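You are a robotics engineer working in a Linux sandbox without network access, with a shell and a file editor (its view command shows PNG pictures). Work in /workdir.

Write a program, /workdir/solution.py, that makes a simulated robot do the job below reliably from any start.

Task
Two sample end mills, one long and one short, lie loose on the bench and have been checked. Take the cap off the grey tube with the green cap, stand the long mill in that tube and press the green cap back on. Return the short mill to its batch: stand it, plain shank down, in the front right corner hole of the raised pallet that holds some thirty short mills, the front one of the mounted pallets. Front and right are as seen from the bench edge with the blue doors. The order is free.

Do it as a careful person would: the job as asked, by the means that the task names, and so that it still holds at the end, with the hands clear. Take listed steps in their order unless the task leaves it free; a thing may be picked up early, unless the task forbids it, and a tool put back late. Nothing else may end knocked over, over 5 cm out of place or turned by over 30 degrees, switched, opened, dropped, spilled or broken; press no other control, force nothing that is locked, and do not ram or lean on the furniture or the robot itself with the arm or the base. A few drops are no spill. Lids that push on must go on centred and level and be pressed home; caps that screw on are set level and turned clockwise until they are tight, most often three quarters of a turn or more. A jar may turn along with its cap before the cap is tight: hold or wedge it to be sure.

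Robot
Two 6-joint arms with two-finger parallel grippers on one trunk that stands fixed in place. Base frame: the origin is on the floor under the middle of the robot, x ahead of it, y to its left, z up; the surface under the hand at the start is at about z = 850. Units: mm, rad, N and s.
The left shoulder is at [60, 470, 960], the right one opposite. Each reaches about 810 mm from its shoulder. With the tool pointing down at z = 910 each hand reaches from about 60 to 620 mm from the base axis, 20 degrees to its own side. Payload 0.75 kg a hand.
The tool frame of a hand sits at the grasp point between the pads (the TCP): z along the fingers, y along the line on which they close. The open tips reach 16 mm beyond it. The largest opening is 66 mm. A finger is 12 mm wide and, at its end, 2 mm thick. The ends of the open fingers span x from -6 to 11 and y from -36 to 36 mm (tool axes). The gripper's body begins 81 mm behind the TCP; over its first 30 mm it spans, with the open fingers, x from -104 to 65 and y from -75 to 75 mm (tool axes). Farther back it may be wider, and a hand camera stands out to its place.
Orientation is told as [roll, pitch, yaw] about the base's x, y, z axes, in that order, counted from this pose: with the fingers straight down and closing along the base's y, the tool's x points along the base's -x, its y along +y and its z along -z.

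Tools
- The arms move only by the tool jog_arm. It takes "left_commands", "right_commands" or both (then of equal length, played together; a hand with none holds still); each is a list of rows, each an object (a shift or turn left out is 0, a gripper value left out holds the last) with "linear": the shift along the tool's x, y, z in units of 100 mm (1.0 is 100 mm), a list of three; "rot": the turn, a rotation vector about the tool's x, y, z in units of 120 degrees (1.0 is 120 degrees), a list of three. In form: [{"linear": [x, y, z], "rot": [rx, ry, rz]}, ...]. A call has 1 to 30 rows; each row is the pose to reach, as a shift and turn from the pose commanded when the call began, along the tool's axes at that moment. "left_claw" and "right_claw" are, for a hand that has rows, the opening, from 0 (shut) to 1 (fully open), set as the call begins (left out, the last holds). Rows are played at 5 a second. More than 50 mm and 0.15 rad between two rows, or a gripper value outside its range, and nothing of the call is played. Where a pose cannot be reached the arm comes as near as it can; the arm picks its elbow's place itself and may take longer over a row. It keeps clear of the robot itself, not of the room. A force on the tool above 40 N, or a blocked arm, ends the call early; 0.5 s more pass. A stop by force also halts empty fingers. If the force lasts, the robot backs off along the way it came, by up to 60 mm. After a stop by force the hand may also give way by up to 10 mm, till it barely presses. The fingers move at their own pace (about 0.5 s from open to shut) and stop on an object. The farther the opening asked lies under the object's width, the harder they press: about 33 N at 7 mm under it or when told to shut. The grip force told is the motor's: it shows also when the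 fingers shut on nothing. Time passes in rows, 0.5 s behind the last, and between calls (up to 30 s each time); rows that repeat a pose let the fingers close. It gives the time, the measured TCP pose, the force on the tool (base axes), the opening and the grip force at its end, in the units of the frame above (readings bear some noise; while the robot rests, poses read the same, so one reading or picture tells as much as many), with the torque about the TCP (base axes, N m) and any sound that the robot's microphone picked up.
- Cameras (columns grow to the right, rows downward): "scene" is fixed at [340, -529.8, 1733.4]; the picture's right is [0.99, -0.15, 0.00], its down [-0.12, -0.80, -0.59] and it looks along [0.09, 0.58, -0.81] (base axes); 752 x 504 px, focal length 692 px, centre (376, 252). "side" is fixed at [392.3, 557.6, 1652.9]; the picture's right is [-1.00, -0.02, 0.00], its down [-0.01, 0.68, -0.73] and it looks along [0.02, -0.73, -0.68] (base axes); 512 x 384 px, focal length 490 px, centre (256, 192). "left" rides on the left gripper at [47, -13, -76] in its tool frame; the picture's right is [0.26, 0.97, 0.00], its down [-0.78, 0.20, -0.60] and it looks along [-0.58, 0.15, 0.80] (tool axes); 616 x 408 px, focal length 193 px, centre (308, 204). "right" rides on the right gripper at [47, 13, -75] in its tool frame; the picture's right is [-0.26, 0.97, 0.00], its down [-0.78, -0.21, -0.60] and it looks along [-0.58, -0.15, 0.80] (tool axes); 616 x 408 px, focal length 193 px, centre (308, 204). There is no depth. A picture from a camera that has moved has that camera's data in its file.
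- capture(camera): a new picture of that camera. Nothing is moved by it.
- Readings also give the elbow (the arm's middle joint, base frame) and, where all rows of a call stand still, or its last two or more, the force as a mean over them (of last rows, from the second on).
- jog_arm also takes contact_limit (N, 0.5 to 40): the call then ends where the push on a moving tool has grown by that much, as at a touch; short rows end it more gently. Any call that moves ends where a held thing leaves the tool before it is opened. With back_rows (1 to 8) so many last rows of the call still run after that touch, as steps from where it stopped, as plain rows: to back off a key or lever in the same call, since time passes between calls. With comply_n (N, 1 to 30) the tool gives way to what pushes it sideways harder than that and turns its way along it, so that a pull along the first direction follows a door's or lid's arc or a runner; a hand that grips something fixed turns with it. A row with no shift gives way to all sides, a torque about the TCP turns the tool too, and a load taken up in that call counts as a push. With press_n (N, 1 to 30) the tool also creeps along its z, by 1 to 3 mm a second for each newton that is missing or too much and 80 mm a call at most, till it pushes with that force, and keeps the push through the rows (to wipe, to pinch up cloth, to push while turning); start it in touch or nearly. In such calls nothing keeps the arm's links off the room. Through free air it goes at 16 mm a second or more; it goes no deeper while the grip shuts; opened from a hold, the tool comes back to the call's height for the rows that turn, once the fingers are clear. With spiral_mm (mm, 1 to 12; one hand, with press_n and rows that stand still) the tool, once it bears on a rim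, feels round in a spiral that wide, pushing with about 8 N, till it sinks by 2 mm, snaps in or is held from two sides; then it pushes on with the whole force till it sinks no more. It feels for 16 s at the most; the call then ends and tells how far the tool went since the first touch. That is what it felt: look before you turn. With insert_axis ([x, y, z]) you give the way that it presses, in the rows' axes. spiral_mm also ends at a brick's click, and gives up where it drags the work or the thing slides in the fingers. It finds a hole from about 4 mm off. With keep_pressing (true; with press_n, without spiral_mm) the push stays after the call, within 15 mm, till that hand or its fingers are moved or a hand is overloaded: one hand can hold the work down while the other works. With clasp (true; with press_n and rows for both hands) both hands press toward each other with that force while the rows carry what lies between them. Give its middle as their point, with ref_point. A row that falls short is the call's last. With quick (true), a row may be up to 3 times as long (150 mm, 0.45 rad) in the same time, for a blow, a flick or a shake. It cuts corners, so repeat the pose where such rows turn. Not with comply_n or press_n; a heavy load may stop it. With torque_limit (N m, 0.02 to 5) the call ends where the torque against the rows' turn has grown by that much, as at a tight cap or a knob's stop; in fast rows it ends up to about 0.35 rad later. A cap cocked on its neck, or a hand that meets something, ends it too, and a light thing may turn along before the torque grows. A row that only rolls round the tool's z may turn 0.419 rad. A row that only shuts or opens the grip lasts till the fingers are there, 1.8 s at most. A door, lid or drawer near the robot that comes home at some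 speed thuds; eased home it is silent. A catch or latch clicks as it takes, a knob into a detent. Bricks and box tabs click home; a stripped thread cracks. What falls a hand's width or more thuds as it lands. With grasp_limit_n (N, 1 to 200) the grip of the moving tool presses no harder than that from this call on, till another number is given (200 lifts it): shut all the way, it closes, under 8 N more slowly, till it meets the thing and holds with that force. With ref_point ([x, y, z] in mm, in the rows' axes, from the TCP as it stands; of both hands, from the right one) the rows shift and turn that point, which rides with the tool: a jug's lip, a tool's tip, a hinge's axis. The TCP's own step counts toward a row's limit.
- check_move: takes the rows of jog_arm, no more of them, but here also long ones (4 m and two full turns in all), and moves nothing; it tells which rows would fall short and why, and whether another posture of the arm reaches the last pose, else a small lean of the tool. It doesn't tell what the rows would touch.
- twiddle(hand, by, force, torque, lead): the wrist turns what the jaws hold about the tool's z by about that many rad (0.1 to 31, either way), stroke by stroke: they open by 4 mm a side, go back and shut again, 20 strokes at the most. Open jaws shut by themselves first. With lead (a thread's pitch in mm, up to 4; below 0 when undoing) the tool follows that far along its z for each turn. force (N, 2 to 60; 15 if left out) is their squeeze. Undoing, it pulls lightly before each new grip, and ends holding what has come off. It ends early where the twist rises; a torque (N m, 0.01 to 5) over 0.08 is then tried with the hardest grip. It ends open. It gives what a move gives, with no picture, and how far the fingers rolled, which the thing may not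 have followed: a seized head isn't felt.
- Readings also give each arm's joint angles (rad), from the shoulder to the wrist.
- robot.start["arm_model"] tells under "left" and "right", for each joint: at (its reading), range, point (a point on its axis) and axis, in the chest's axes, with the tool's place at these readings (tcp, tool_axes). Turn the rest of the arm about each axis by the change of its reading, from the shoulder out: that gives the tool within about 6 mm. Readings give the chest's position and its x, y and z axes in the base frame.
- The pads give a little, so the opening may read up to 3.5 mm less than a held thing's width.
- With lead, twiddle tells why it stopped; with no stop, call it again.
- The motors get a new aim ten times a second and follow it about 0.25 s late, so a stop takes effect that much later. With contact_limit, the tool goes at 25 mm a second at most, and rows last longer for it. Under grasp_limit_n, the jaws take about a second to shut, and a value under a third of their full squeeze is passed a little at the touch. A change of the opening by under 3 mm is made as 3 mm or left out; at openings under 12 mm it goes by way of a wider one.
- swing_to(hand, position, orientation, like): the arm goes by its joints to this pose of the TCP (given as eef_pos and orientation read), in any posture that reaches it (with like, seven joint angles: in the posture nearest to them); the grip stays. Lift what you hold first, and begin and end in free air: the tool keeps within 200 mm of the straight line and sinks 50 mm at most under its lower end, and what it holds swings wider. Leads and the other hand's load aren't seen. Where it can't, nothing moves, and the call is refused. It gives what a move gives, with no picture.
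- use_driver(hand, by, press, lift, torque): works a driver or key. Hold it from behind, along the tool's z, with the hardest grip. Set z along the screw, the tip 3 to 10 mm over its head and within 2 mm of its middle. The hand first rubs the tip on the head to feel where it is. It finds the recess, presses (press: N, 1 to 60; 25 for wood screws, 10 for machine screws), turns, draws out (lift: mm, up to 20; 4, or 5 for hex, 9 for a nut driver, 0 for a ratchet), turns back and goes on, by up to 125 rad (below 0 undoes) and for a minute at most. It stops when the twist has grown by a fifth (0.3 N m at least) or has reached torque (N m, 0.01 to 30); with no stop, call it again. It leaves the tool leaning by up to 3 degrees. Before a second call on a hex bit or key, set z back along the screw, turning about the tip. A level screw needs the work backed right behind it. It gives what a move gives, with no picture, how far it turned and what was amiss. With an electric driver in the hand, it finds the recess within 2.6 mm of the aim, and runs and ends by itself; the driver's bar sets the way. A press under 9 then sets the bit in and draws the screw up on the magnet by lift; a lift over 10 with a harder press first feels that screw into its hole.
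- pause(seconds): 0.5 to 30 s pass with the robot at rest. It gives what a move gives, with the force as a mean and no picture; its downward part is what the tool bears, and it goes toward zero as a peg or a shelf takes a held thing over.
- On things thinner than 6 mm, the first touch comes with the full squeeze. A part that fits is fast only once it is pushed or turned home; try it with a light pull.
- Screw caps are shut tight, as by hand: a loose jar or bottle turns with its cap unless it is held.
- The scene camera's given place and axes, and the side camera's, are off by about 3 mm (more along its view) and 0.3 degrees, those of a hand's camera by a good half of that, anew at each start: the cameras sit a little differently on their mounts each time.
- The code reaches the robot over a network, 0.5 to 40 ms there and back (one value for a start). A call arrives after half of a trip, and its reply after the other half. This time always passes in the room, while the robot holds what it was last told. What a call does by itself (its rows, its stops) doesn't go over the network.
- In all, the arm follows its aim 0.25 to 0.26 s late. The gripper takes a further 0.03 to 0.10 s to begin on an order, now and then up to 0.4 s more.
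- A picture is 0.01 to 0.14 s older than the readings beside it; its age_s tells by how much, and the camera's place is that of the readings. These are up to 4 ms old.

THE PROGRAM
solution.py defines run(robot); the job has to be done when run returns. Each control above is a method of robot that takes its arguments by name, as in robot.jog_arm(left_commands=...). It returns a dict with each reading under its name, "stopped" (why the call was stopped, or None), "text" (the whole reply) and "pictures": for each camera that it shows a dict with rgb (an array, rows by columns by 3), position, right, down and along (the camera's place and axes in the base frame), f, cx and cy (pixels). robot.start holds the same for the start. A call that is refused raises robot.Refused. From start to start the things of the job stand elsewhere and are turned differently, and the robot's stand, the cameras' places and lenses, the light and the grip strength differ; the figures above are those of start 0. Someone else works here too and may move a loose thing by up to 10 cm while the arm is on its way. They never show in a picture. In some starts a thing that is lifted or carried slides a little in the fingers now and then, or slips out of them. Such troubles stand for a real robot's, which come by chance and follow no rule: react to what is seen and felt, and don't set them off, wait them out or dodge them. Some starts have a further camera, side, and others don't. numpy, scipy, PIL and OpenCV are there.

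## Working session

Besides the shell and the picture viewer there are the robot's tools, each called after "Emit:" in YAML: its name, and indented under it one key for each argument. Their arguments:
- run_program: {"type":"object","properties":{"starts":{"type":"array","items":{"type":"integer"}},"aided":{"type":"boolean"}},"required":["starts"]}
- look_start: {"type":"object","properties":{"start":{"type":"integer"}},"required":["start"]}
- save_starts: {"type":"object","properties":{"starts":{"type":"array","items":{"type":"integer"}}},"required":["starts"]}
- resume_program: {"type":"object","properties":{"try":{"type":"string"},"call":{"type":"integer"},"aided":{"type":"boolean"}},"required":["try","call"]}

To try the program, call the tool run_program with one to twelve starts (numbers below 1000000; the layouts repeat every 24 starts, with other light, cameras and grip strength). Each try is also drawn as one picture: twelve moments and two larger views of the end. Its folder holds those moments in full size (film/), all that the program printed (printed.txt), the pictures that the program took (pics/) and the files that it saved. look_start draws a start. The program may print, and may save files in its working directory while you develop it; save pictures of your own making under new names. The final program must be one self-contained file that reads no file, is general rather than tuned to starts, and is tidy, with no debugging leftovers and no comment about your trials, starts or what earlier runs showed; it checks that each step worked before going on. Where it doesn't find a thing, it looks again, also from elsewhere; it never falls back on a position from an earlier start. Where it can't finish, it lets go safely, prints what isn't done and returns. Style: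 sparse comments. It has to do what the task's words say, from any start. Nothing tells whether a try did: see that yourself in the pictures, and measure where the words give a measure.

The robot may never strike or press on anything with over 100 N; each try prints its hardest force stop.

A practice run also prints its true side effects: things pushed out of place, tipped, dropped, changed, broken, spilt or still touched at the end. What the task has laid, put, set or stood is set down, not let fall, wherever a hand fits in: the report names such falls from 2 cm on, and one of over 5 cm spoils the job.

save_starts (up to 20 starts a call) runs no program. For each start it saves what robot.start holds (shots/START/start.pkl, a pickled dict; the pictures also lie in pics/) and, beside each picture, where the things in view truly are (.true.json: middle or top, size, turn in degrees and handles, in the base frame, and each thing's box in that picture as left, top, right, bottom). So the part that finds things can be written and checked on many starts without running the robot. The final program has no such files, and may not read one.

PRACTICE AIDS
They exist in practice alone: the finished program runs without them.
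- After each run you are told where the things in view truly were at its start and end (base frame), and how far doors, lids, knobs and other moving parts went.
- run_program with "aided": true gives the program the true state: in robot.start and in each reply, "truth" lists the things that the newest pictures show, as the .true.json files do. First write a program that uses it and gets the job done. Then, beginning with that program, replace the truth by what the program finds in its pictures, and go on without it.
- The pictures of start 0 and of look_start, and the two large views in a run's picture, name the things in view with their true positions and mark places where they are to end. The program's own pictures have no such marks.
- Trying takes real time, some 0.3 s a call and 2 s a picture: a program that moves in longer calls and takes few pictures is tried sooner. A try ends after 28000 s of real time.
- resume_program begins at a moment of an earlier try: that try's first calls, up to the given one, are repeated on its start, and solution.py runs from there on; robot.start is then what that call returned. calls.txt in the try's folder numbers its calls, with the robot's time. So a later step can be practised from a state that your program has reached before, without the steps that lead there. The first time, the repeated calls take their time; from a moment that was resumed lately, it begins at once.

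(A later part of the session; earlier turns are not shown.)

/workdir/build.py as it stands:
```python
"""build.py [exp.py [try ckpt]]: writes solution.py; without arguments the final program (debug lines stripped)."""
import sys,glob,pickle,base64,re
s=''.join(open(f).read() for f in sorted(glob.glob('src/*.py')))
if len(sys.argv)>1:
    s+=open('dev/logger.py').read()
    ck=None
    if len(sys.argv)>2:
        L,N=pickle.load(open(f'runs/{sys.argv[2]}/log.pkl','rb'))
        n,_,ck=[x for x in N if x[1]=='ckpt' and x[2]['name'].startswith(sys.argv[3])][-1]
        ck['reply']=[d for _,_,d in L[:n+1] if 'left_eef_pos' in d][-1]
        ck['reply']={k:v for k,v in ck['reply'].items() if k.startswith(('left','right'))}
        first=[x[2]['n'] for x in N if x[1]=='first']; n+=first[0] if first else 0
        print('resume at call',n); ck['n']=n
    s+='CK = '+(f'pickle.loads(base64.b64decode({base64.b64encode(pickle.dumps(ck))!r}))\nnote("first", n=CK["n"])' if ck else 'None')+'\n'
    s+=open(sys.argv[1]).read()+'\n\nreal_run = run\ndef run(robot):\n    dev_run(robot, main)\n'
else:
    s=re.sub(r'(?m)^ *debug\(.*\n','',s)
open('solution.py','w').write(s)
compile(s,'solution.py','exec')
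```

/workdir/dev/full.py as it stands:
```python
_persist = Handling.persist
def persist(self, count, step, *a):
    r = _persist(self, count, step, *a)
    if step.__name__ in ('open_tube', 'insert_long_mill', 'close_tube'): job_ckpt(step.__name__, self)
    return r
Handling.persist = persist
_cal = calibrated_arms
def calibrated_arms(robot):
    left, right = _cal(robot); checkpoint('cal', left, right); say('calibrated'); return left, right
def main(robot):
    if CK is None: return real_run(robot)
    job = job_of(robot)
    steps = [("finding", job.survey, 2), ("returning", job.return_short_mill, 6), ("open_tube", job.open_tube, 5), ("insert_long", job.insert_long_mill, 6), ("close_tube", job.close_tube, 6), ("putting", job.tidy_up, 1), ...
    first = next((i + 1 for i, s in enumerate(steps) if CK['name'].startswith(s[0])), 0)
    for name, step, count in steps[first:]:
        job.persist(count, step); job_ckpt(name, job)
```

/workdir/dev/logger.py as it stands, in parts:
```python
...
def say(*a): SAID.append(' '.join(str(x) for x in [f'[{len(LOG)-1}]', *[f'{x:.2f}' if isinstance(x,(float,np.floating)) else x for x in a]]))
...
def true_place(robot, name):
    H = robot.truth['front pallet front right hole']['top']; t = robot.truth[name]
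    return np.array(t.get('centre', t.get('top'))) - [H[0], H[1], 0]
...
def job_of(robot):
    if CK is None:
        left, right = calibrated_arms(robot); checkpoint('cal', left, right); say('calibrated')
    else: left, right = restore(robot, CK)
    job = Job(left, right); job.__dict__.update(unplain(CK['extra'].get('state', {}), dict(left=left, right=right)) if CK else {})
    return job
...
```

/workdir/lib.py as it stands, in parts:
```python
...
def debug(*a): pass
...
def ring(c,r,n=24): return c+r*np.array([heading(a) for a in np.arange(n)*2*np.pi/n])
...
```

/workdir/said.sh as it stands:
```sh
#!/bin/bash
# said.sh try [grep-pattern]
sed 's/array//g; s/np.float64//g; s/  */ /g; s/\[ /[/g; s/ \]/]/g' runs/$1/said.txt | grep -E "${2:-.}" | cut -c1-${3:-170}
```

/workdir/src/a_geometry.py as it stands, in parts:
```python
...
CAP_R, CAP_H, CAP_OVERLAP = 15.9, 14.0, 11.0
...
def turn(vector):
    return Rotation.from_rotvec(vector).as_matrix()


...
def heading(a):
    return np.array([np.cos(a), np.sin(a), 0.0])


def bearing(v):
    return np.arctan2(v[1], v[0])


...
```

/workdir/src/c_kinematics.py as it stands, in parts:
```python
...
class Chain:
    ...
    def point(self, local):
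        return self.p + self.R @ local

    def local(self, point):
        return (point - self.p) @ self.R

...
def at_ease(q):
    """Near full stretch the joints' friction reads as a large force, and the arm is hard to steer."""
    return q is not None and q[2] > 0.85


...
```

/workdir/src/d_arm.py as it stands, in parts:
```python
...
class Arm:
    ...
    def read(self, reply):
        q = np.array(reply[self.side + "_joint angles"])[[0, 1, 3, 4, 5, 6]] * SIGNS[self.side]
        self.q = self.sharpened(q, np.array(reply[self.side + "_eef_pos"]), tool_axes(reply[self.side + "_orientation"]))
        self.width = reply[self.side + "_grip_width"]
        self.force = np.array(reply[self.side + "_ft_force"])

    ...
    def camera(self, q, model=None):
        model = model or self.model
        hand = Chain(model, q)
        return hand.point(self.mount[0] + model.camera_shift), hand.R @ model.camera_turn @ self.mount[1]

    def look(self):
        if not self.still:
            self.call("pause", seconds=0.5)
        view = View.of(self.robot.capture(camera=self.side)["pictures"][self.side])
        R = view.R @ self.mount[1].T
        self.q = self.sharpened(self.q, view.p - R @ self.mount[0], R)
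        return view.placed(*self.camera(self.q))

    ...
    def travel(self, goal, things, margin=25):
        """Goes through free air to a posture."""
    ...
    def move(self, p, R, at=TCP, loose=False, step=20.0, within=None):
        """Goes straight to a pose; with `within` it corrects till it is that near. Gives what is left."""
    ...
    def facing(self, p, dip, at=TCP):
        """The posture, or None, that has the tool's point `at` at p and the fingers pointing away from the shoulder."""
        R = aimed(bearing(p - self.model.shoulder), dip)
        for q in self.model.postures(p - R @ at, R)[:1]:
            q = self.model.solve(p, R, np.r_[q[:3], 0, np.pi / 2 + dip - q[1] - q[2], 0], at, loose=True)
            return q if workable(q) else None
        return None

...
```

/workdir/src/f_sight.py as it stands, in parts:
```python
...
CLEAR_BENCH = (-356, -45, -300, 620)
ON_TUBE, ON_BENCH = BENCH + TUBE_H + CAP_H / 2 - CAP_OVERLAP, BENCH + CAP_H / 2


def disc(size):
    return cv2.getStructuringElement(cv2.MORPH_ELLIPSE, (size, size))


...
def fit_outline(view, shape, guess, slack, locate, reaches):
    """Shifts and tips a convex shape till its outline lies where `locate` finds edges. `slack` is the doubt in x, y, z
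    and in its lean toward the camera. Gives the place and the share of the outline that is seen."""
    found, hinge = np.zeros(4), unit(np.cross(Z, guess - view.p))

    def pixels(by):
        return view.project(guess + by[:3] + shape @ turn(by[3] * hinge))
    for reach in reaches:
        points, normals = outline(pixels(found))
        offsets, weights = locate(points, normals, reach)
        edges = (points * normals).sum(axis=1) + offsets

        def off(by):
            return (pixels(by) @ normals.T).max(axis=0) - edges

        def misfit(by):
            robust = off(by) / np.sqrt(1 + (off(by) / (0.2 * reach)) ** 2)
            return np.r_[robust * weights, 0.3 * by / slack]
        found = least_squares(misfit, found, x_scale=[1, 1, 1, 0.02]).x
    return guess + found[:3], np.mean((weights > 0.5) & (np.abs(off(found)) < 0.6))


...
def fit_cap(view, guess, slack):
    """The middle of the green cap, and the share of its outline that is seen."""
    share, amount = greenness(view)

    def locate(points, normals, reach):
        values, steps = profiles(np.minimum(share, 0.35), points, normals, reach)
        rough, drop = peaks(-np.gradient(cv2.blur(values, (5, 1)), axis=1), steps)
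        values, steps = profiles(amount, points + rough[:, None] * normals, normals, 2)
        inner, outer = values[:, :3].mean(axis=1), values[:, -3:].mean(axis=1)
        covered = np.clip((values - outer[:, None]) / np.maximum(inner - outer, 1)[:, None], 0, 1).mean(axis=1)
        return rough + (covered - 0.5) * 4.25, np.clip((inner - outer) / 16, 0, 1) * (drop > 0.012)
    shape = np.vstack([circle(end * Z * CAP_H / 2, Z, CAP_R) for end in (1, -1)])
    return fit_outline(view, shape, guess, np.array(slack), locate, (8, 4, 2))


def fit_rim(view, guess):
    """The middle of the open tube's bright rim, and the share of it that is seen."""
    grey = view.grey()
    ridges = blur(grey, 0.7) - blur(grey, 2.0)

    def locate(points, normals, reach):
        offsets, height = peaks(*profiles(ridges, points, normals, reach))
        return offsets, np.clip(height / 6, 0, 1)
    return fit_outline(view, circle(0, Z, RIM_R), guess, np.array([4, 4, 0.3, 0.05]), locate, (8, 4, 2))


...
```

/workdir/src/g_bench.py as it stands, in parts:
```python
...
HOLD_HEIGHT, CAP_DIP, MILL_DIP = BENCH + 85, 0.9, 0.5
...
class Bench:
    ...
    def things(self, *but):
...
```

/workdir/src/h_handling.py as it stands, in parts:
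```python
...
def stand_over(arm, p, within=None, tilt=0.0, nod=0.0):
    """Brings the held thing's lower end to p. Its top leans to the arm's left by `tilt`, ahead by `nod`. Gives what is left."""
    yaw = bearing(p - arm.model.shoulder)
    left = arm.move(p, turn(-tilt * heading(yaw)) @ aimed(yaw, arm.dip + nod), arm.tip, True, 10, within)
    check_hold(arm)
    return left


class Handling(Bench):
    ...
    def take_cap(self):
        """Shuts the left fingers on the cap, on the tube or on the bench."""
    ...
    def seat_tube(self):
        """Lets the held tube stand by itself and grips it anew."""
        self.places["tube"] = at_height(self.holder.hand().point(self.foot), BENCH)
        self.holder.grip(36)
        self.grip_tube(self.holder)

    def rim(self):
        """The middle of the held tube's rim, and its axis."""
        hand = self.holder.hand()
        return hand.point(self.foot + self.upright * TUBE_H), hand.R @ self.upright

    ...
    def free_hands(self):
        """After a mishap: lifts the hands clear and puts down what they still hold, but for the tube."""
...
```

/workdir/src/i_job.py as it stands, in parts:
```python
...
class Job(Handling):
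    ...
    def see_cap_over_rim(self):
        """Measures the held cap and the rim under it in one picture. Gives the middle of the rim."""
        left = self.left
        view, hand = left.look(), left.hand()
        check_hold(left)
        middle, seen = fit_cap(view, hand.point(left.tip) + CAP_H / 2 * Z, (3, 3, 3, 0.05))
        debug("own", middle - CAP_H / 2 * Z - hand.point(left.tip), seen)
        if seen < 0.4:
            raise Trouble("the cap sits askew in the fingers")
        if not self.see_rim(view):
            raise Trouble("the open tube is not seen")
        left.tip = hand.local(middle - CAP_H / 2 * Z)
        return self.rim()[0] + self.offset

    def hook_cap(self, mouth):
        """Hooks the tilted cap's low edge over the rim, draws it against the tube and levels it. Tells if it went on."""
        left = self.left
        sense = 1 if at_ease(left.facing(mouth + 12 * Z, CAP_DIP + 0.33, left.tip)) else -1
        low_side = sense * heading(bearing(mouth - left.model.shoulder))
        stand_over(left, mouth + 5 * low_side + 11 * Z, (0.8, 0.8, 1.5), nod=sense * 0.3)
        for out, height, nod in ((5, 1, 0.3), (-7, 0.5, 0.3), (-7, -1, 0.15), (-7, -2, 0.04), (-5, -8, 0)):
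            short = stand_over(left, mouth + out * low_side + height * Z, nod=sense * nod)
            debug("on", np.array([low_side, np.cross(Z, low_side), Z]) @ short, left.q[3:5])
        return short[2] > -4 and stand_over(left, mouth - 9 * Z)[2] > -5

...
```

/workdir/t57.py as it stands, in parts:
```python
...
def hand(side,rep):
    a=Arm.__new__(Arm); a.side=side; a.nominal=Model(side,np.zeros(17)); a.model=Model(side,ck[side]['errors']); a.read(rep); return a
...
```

```bash
cd /workdir && grep -n "fit_cap\|fit_rim\|fit_outline" src/*.py dev/x9.py t45.py | cut -c1-170; sed -n 1,75p src/a_geometry.py
```

```text
src/f_sight.py:44:def fit_outline(view, shape, guess, slack, locate, reaches):
src/f_sight.py:73:def fit_cap(view, guess, slack):
src/f_sight.py:85:    return fit_outline(view, shape, guess, np.array(slack), locate, (8, 4, 2))
src/f_sight.py:88:def fit_rim(view, guess):
src/f_sight.py:96:    return fit_outline(view, circle(0, Z, RIM_R), guess, np.array([4, 4, 0.3, 0.05]), locate, (8, 4, 2))
src/f_sight.py:107:            place, seen = fit_cap(view, guess, (10, 10, 0.05, 0.001))
src/h_handling.py:98:            middle, seen = fit_cap(left.look(), at_height(middle, self.places["cap"][2]), (4, 4, 1, 0.001))
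src/i_job.py:88:        middle, seen = fit_rim(view, rim + self.offset * [1, 1, 0])
src/i_job.py:169:        middle, seen = fit_cap(view, hand.point(left.tip) + CAP_H / 2 * Z, (3, 3, 3, 0.05))
src/i_job.py:219:        middle, seen = fit_cap(left.look(), self.rim()[0] + self.offset - (CAP_OVERLAP - CAP_H / 2) * axis, (2, 2, 2, 0.02))
"""Pack the long end mill into its tube and return the short one to its pallet."""
import collections
import contextlib
import itertools

import cv2
import numpy as np
from scipy.optimize import least_squares
from scipy.spatial.transform import Rotation

# Sizes and heights in mm.
BENCH = 850.0
MILL_R = 5.0
LONG, SHORT = 128.0, 89.0
TUBE_R, RIM_R, TUBE_H = 14.0, 13.1, 134.0
CAP_R, CAP_H, CAP_OVERLAP = 15.9, 14.0, 11.0
PLATE, HOLE_DEPTH, PITCH, COLUMNS, ROWS = BENCH + 161.0, 34.0, 20.0, 8, 12

X, Y, Z = np.eye(3)
DOWN = np.diag([-1.0, 1.0, -1.0])
HOLE = PLATE * Z   # the mouth of the short mill's hole, in the pallet's frame


class Trouble(Exception):
    """A step did not work and may be tried again."""


def unit(v):
    v = np.asarray(v, float)
    return v / np.linalg.norm(v, axis=-1, keepdims=True)


def turn(vector):
    return Rotation.from_rotvec(vector).as_matrix()


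def turn_of(matrix):
    return Rotation.from_matrix(matrix).as_rotvec()


def about(i, j, angle):
    c, s = np.cos(angle), np.sin(angle)
    matrix = np.zeros(np.shape(angle) + (3, 3))
    matrix[..., i, i], matrix[..., j, j], matrix[..., j, i], matrix[..., i, j] = c, c, s, -s
    matrix[..., 3 - i - j, 3 - i - j] = 1
    return matrix


def about_y(angle):
    return about(2, 0, angle)


def about_z(angle):
    return about(0, 1, angle)


def heading(a):
    return np.array([np.cos(a), np.sin(a), 0.0])


def bearing(v):
    return np.arctan2(v[1], v[0])


def wrap(a):
    return (a + np.pi) % (2 * np.pi) - np.pi


def at_height(p, z):
    return np.array([p[0], p[1], z], float)


def axes(z, x):
    """Tool axes with the fingers along z and the camera side toward x."""
    z = unit(z)
```

```bash
cd /workdir && python - <<'E'
import re
def sub(f,a,b):
    s=open(f).read(); assert s.count(a)==1,(f,a,s.count(a)); open(f,'w').write(s.replace(a,b))
f='src/f_sight.py'
sub(f,'''BENCH + CAP_H / 2


def disc''','''BENCH + CAP_H / 2

Fit = collections.namedtuple("Fit", "middle axis seen")    # seen: the share of the outline that is found


def disc''')
sub(f,'''    and in its lean toward the camera. Gives the place and the share of the outline that is seen."""''','''    and in its lean toward the camera."""''')
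sub(f,'''    return guess + found[:3], np.mean((weights > 0.5) & (np.abs(off(found)) < 0.6))''','''    return Fit(guess + found[:3], Z @ turn(found[3] * hinge), np.mean((weights > 0.5) & (np.abs(off(found)) < 0.6)))''')
sub(f,'''    """The middle of the green cap, and the share of its outline that is seen."""\n''','')
sub(f,'''    """The middle of the open tube's bright rim, and the share of it that is seen."""\n''','''    """The open tube's rim shows as a bright ring."""\n''')
sub(f,'''            place, seen = fit_cap(view, guess, (10, 10, 0.05, 0.001))
            found.append((seen, place))
    seen, place = max(found, key=lambda f: f[0], default=(0, None))
    return place if seen > 0.4 else None''','''            found.append(fit_cap(view, guess, (10, 10, 0.05, 0.001)))
    best = max(found, key=lambda fit: fit.seen, default=None)
    return best.middle if best and best.seen > 0.4 else None''')
f='src/h_handling.py'
sub(f,"middle, seen = fit_cap(left.look()","middle, _, seen = fit_cap(left.look()")
f='src/i_job.py'
sub(f,"middle, seen = fit_rim(view","middle, _, seen = fit_rim(view")
sub(f,'''        middle, seen = fit_cap(view, hand.point(left.tip) + CAP_H / 2 * Z, (3, 3, 3, 0.05))
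        debug("own", middle - CAP_H / 2 * Z - hand.point(left.tip), seen)
        if seen < 0.4:
''','''        middle, axis, seen = fit_cap(view, hand.point(left.tip) + CAP_H / 2 * Z, (3, 3, 3, 0.15))
        down = -axis @ hand.R
        dip = np.arctan2(down[2], down[0])
        debug("own", middle - CAP_H / 2 * axis - hand.point(left.tip), seen, dip)
        if seen < 0.4 or abs(dip - CAP_DIP) > 0.14:
''')
sub(f,"        left.tip = hand.local(middle - CAP_H / 2 * Z)\n","        left.tip, left.dip = hand.local(middle - CAP_H / 2 * axis), dip\n")
sub(f,"CAP_DIP + 0.33, left.tip","left.dip + 0.33, left.tip")
sub(f,"        middle, seen = fit_cap(left.look(), self.rim()","        middle, _, seen = fit_cap(left.look(), self.rim()")
E
cat > dev/x9.py <<'E'
VAR = {'A': ((5, 0, 1, 0.3), (-7, 0, 0.5, 0.3), (-7, 0, -1, 0.15), (-7, 0, -2, 0.04), (-5, 0, -5, 0)),
       'B': ((5, 0, 1, 0.3), (-8, 0, 0, 0.3), (-8, 0, -2, 0.25), (-8, 0, -3, 0.13), (-7, 0, -4, 0.03), (-5, 0, -5, 0)),
       'W': ((5, 0, 1, 0.3), (-8, 0, 0.5, 0.3), (-8, 3.5, -1, 0.24), (-8, -3.5, -2, 0.18), (-8, 2, -3, 0.1), (-7, 0, -4, 0.03), (-5, 0, -5, 0))}
def hook(job, mouth, steps):
    left = job.left
    sense = 1 if at_ease(left.facing(mouth + 12 * Z, left.dip + 0.33, left.tip)) else -1
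    low_side = sense * heading(bearing(mouth - left.model.shoulder))
    stand_over(left, mouth + 5 * low_side + 11 * Z, (0.8, 0.8, 1.5), nod=sense * 0.3)
    for out, side, height, nod in steps:
        short = stand_over(left, mouth + out * low_side + side * np.cross(Z, low_side) + height * Z, nod=sense * nod)
        debug("on", np.array([low_side, np.cross(Z, low_side), Z]) @ short, left.q[3:5])
    return short[2] > -2.5 and stand_over(left, mouth - 9 * Z)[2] > -5
def fetch(job):
    left = job.left
    job.seat_tube(); job.locate("cap", left); job.take_cap()
    left.move(left.hand().p + 45 * Z, left.hand().R, loose=True)
    left.travel(left.facing(job.rim()[0] + job.offset + 28 * Z, CAP_DIP, left.tip), job.things("cap"))
def main(robot):
    job = job_of(robot); left = job.left
    fetch(job)
    ahead = heading(bearing(job.rim()[0] - left.model.shoulder)); aside = np.cross(Z, ahead); B = np.array([ahead, aside, Z])
    for er, es, ez in ((0,0,0),(0,-1.5,0),(0,1.5,0),(-1.5,0,1.5),(2,0,1.5),(0,0,-1.5),(-2,-1,-1),(2,1,-1)):
      for name in 'WBA':
        try: mouth = job.see_cap_over_rim()
        except Trouble: job.free_hands(); fetch(job); mouth = job.see_cap_over_rim()
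        ok = hook(job, mouth + er * ahead + es * aside + ez * Z, VAR[name])
        left.look()
        cap, c, f = (true_place(robot, n) for n in ('tube cap', 'long tool tube', 'tube'))
        say('RESULT', name, (er, es, ez), ok, B @ (cap - c - (c - f) * 67 / 63), robot.truth['tube cap']['tilt'], robot.truth['long tool tube']['tilt'], c, left.dip, left.heard)
        stand_over(left, left.hand().point(left.tip) + 14 * Z)
        stand_over(left, mouth + 28 * Z)
E
python build.py dev/x9.py 025_start11 insert_long
```

```text
resume at call 296
```

Emit:
resume_program:
  try: "025_start11"
  call: 296
  aided: true

```text
start 11: the program ran to its end; ended at 851 s after 423 calls; force stops 0; side effects: tube is still touched; tube/cap is still touched; picture: runs/027_start11/film.png
truly, at the start (base frame, mm): long tool tube middle [520.0, 1.0, 917.0], turned 145.0 degrees; long sample mill middle [341.0, 150.0, 855.0], turned -90.0 degrees; tube top [520.0, 1.0, 854.0], turned 145.0 degrees; short sample mill middle [361.0, -120.0, 855.0], turned -90.0 degrees; front pallet front right hole top [631.0, -107.0, 977.0], turned -90.0 degrees; tube cap middle [520.0, 1.0, 980.0], turned 145.0 degrees; short end mill middle [631.0, -7.0, 1021.0], turned 136.0 degrees; short end mill middle [631.0, -27.0, 1021.0], turned -108.0 degrees; short end mill middle [631.0, -46.0, 1021.0], turned 157.0 degrees; short end mill middle [651.0, -6.0, 1021.0], turned 82.0 degrees; short end mill middle [651.0, -27.0, 1021.0], turned 79.0 degrees; short end mill middle [651.0, -46.0, 1021.0], turned -174.0 degrees; short end mill middle [671.0, -7.0, 1021.0], turned 147.0 degrees; short end mill middle [671.0, -26.0, 1021.0], turned 44.0 degrees; short end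 mill middle [671.0, -46.0, 1021.0], turned -128.0 degrees; short end mill middle [691.0, -7.0, 1021.0], turned 86.0 degrees
truly, at the end (base frame, mm): long tool tube middle [522.0, -2.0, 917.0], turned 145.0 degrees; long sample mill middle [522.0, -3.0, 918.0], turned 35.0 degrees; tube top [522.0, -2.0, 854.0], turned 145.0 degrees; short sample mill middle [631.0, -107.0, 1021.0], turned 134.0 degrees; front pallet front right hole top [631.0, -106.0, 977.0], turned -90.0 degrees; tube cap middle [521.0, -3.0, 1018.0], turned 134.0 degrees; short end mill middle [631.0, -7.0, 1021.0], turned 136.0 degrees; short end mill middle [631.0, -27.0, 1021.0], turned -108.0 degrees; short end mill middle [631.0, -46.0, 1021.0], turned 157.0 degrees; short end mill middle [651.0, -6.0, 1021.0], turned 82.0 degrees; short end mill middle [651.0, -27.0, 1021.0], turned 79.0 degrees; short end mill middle [651.0, -46.0, 1021.0], turned -174.0 degrees; short end mill middle [671.0, -7.0, 1021.0], turned 147.0 degrees; short end mill middle [671.0, -26.0, 1021.0], turned 44.0 degrees; short end mill middle [671.0, -46.0, 1021.0], turned -128.0 degrees; short end mill middle [691.0, -7.0, 1021.0], turned 86.0 degrees
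```

```bash
cd /workdir && ./said.sh 027_start11 "RESULT|PRINT|Trace" 120
```

```text
[38] RESULT W (0, 0, 0) False [0. -1.4 8.] 0 0 [-107. 103. 917.] 0.91 
[52] RESULT B (0, 0, 0) False [5. -0.6 7.] 1 0 [-108. 104. 917.] 0.91 
[66] RESULT A (0, 0, 0) False [2.8 -1.4 8.] 0 0 [-108. 103. 917.] 0.91 
[82] RESULT W (0, -1.5, 0) False [5. -3.5 7.] 1 0 [-108. 104. 917.] 0.89 
[97] RESULT B (0, -1.5, 0) True [-0.7 -0.7 -1.] 2 0 [-107. 103. 917.] 0.85 
[110] RESULT A (0, -1.5, 0) False [3.6 -3.5 7.] 1 0 [-108. 104. 917.] 0.90 
[129] RESULT W (0, 1.5, 0) True [-0.1 1.5 -2.] 2 0 [-107. 102. 917.] 0.85 
[147] RESULT B (0, 1.5, 0) True [0. 0. -3.] 1 0 [-107. 103. 917.] 0.78 
[160] RESULT A (0, 1.5, 0) False [3.5 -0.7 7.] 1 0 [-108. 104. 917.] 0.79 
[177] RESULT W (-1.5, 0, 1.5) False [-0.7 -0.7 7.] 0 0 [-109. 105. 917.] 0.78 
[191] RESULT B (-1.5, 0, 1.5) False [0.8 -0.7 7.] 1 1 [-110. 106. 917.] 0.79 
[204] RESULT A (-1.5, 0, 1.5) False [-0.7 -0.8 8.] 1 0 [-108. 104. 917.] 0.78 
[255] RESULT W (2, 0, 1.5) False [5. -0.6 7.] 0 0 [-108. 103. 917.] 0.90 
[269] RESULT B (2, 0, 1.5) False [7.1 0.1 8.] 2 0 [-109. 104. 917.] 0.86 
[282] RESULT A (2, 0, 1.5) False [4.2 0.1 8.] 4 0 [-109. 105. 917.] 0.89 
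[299] RESULT W (0, 0, -1.5) True [0.7 0.8 -1.] 1 0 [-110. 105. 917.] 0.83 
[315] RESULT B (0, 0, -1.5) True [-0.7 -0.7 -2.] 1 0 [-110. 106. 917.] 0.83 
[328] RESULT A (0, 0, -1.5) True [-0.7 0.7 -1.] 0 0 [-111. 106. 917.] 0.82 
[345] RESULT W (-2, -1, -1) True [0.7 0.8 -1.] 0 0 [-112. 107. 917.] 0.82 
[361] RESULT B (-2, -1, -1) True [0.1 -1.5 2.] 0 0 [-111. 107. 917.] 0.82 
[377] RESULT A (-2, -1, -1) False [0. -2.8 7.] 0 0 [-108. 104. 917.] 0.82 
[392] RESULT W (2, 1, -1) True [0.7 -0.7 -3.] 0 0 [-107. 103. 917.] 0.82 
[406] RESULT B (2, 1, -1) True [-0.1 1.5 -3.] 0 0 [-107. 102. 917.] 0.81 
[421] RESULT A (2, 1, -1) False [7.1 -1.3 7.] 0 0 [-108. 104. 917.] 0.82 
```

```bash
cd /workdir && python - <<'E'
s=open('dev/x9.py').read()
s='''VAR = {'C': ((5, 0, -1.5, 0.3), (-8, 0, -2, 0.3), (-8, 0, -3.5, 0.25), (-8, 0, -4.5, 0.13), (-7, 0, -5, 0.03), (-5, 0, -6, 0)),
       'D': ((5, 0, -3.5, 0.3), (-8, 0, -4, 0.3), (-8, 0, -5, 0.15), (-7, 0, -6, 0.03), (-5, 0, -7, 0)),
       'W': ((5, 0, -2.5, 0.3), (-7, 0, -3, 0.3), (-7, 3, -3.5, 0.24), (-7, -3, -4, 0.18), (-7, 1.5, -4.5, 0.1), (-6, 0, -5, 0.03), (-4, 0, -6, 0))}
'''+s[s.index('def hook'):].replace("'WBA'","'CDW'").replace("short[2] > -2.5","short[2] > -3.5")
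open('dev/x9.py','w').write(s)
E
python build.py dev/x9.py 025_start11 insert_long
```

```text
resume at call 296
```

Emit:
resume_program:
  try: "025_start11"
  call: 296
  aided: true

```text
start 11: the program ran to its end; ended at 915 s after 471 calls; force stops 0; side effects: tube is still touched; tube/cap is still touched; picture: runs/028_start11/film.png
truly, at the start (base frame, mm): long tool tube middle [520.0, 1.0, 917.0], turned 145.0 degrees; long sample mill middle [341.0, 150.0, 855.0], turned -90.0 degrees; tube top [520.0, 1.0, 854.0], turned 145.0 degrees; short sample mill middle [361.0, -120.0, 855.0], turned -90.0 degrees; front pallet front right hole top [631.0, -107.0, 977.0], turned -90.0 degrees; tube cap middle [520.0, 1.0, 980.0], turned 145.0 degrees; short end mill middle [631.0, -7.0, 1021.0], turned 136.0 degrees; short end mill middle [631.0, -27.0, 1021.0], turned -108.0 degrees; short end mill middle [631.0, -46.0, 1021.0], turned 157.0 degrees; short end mill middle [651.0, -6.0, 1021.0], turned 82.0 degrees; short end mill middle [651.0, -27.0, 1021.0], turned 79.0 degrees; short end mill middle [651.0, -46.0, 1021.0], turned -174.0 degrees; short end mill middle [671.0, -7.0, 1021.0], turned 147.0 degrees; short end mill middle [671.0, -26.0, 1021.0], turned 44.0 degrees; short end mill middle [671.0, -46.0, 1021.0], turned -128.0 degrees; short end mill middle [691.0, -7.0, 1021.0], turned 86.0 degrees
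truly, at the end (base frame, mm): long tool tube middle [524.0, -2.0, 917.0], turned 145.0 degrees; long sample mill middle [523.0, -4.0, 918.0], turned 35.0 degrees; tube top [524.0, -2.0, 854.0], turned 145.0 degrees; short sample mill middle [631.0, -107.0, 1021.0], turned 134.0 degrees; front pallet front right hole top [631.0, -106.0, 977.0], turned -90.0 degrees; tube cap middle [521.0, -2.0, 1019.0], turned 134.0 degrees; short end mill middle [631.0, -7.0, 1021.0], turned 136.0 degrees; short end mill middle [631.0, -27.0, 1021.0], turned -108.0 degrees; short end mill middle [631.0, -46.0, 1021.0], turned 157.0 degrees; short end mill middle [651.0, -6.0, 1021.0], turned 82.0 degrees; short end mill middle [651.0, -27.0, 1021.0], turned 79.0 degrees; short end mill middle [651.0, -46.0, 1021.0], turned -174.0 degrees; short end mill middle [671.0, -7.0, 1021.0], turned 147.0 degrees; short end mill middle [671.0, -26.0, 1021.0], turned 44.0 degrees; short end mill middle [671.0, -46.0, 1021.0], turned -128.0 degrees; short end mill middle [691.0, -7.0, 1021.0], turned 86.0 degrees
```

```bash
cd /workdir && ./said.sh 028_start11 "RESULT|PRINT|Trace" 120
```

```text
[37] RESULT C (0, 0, 0) True [-0.7 0.7 -1.] 0 0 [-109. 104. 917.] 0.84 
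[52] RESULT D (0, 0, 0) True [-0.7 -0.7 -1.] 1 0 [-109. 105. 917.] 0.85 
[68] RESULT W (0, 0, 0) True [0. 0. -1.] 4 0 [-109. 105. 917.] 0.84 
[121] RESULT C (0, -1.5, 0) True [0. 0. 0.] 0 0 [-109. 105. 917.] 0.90 
[138] RESULT D (0, -1.5, 0) True [-0.8 0.7 -2.] 1 0 [-109. 104. 917.] 0.86 
[154] RESULT W (0, -1.5, 0) False [5.7 -2.7 7.] 2 0 [-108. 104. 917.] 0.79 
[172] RESULT C (0, 1.5, 0) True [0. 0. -2.] 1 0 [-108. 104. 917.] 0.80 
[185] RESULT D (0, 1.5, 0) True [0. 0. -2.] 1 0 [-108. 104. 917.] 0.79 
[200] RESULT W (0, 1.5, 0) True [0. 0. -2.] 1 0 [-107. 103. 917.] 0.79 
[217] RESULT C (-1.5, 0, 1.5) True [0. 0. -1.] 0 0 [-109. 104. 917.] 0.80 
[233] RESULT D (-1.5, 0, 1.5) True [0. 0. -1.] 1 0 [-108. 104. 917.] 0.79 
[250] RESULT W (-1.5, 0, 1.5) True [-0.8 0.7 -3.] 0 0 [-108. 103. 917.] 0.80 
[266] RESULT C (2, 0, 1.5) False [8.5 -1.3 7.] 0 0 [-108. 104. 917.] 0.80 
[281] RESULT D (2, 0, 1.5) True [0.7 -0.7 -1.] 0 0 [-107. 103. 917.] 0.78 
[296] RESULT W (2, 0, 1.5) True [0.7 -0.7 -2.] 0 0 [-107. 103. 917.] 0.78 
[311] RESULT C (0, 0, -1.5) True [-0.7 -0.7 -2.] 0 0 [-108. 104. 917.] 0.78 
[324] RESULT D (0, 0, -1.5) True [0. -1.4 -3.] 0 0 [-109. 105. 917.] 0.78 
[376] RESULT W (0, 0, -1.5) True [-0.7 -0.7 -2.] 1 0 [-108. 105. 917.] 0.91 
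[393] RESULT C (-2, -1, -1) True [0.8 -0.7 -2.] 1 1 [-110. 107. 917.] 0.92 
[408] RESULT D (-2, -1, -1) True [0.8 -0.7 1.] 1 1 [-111. 108. 917.] 0.92 
[423] RESULT W (-2, -1, -1) False [-0.7 -0.7 7.] 0 0 [-108. 104. 917.] 0.91 
[437] RESULT C (2, 1, -1) True [0. 0. -2.] 1 0 [-107. 104. 917.] 0.91 
[451] RESULT D (2, 1, -1) True [-0. 1.5 -2.] 2 0 [-107. 103. 917.] 0.90 
[469] RESULT W (2, 1, -1) True [0. 0. -2.] 1 0 [-106. 103. 917.] 0.94 
```

```bash
cd /workdir && python - <<'E'
def sub(f,a,b):
    s=open(f).read(); assert s.count(a)==1,(f,a,s.count(a)); open(f,'w').write(s.replace(a,b))
f='src/i_job.py'
sub(f,"((5, 1, 0.3), (-7, 0.5, 0.3), (-7, -1, 0.15), (-7, -2, 0.04), (-5, -8, 0))","((5, -3.5, 0.3), (-8, -4, 0.3), (-8, -5, 0.15), (-7, -6, 0.03), (-5, -7, 0))")
E
python build.py dev/full.py
```

```text
(no output)
```

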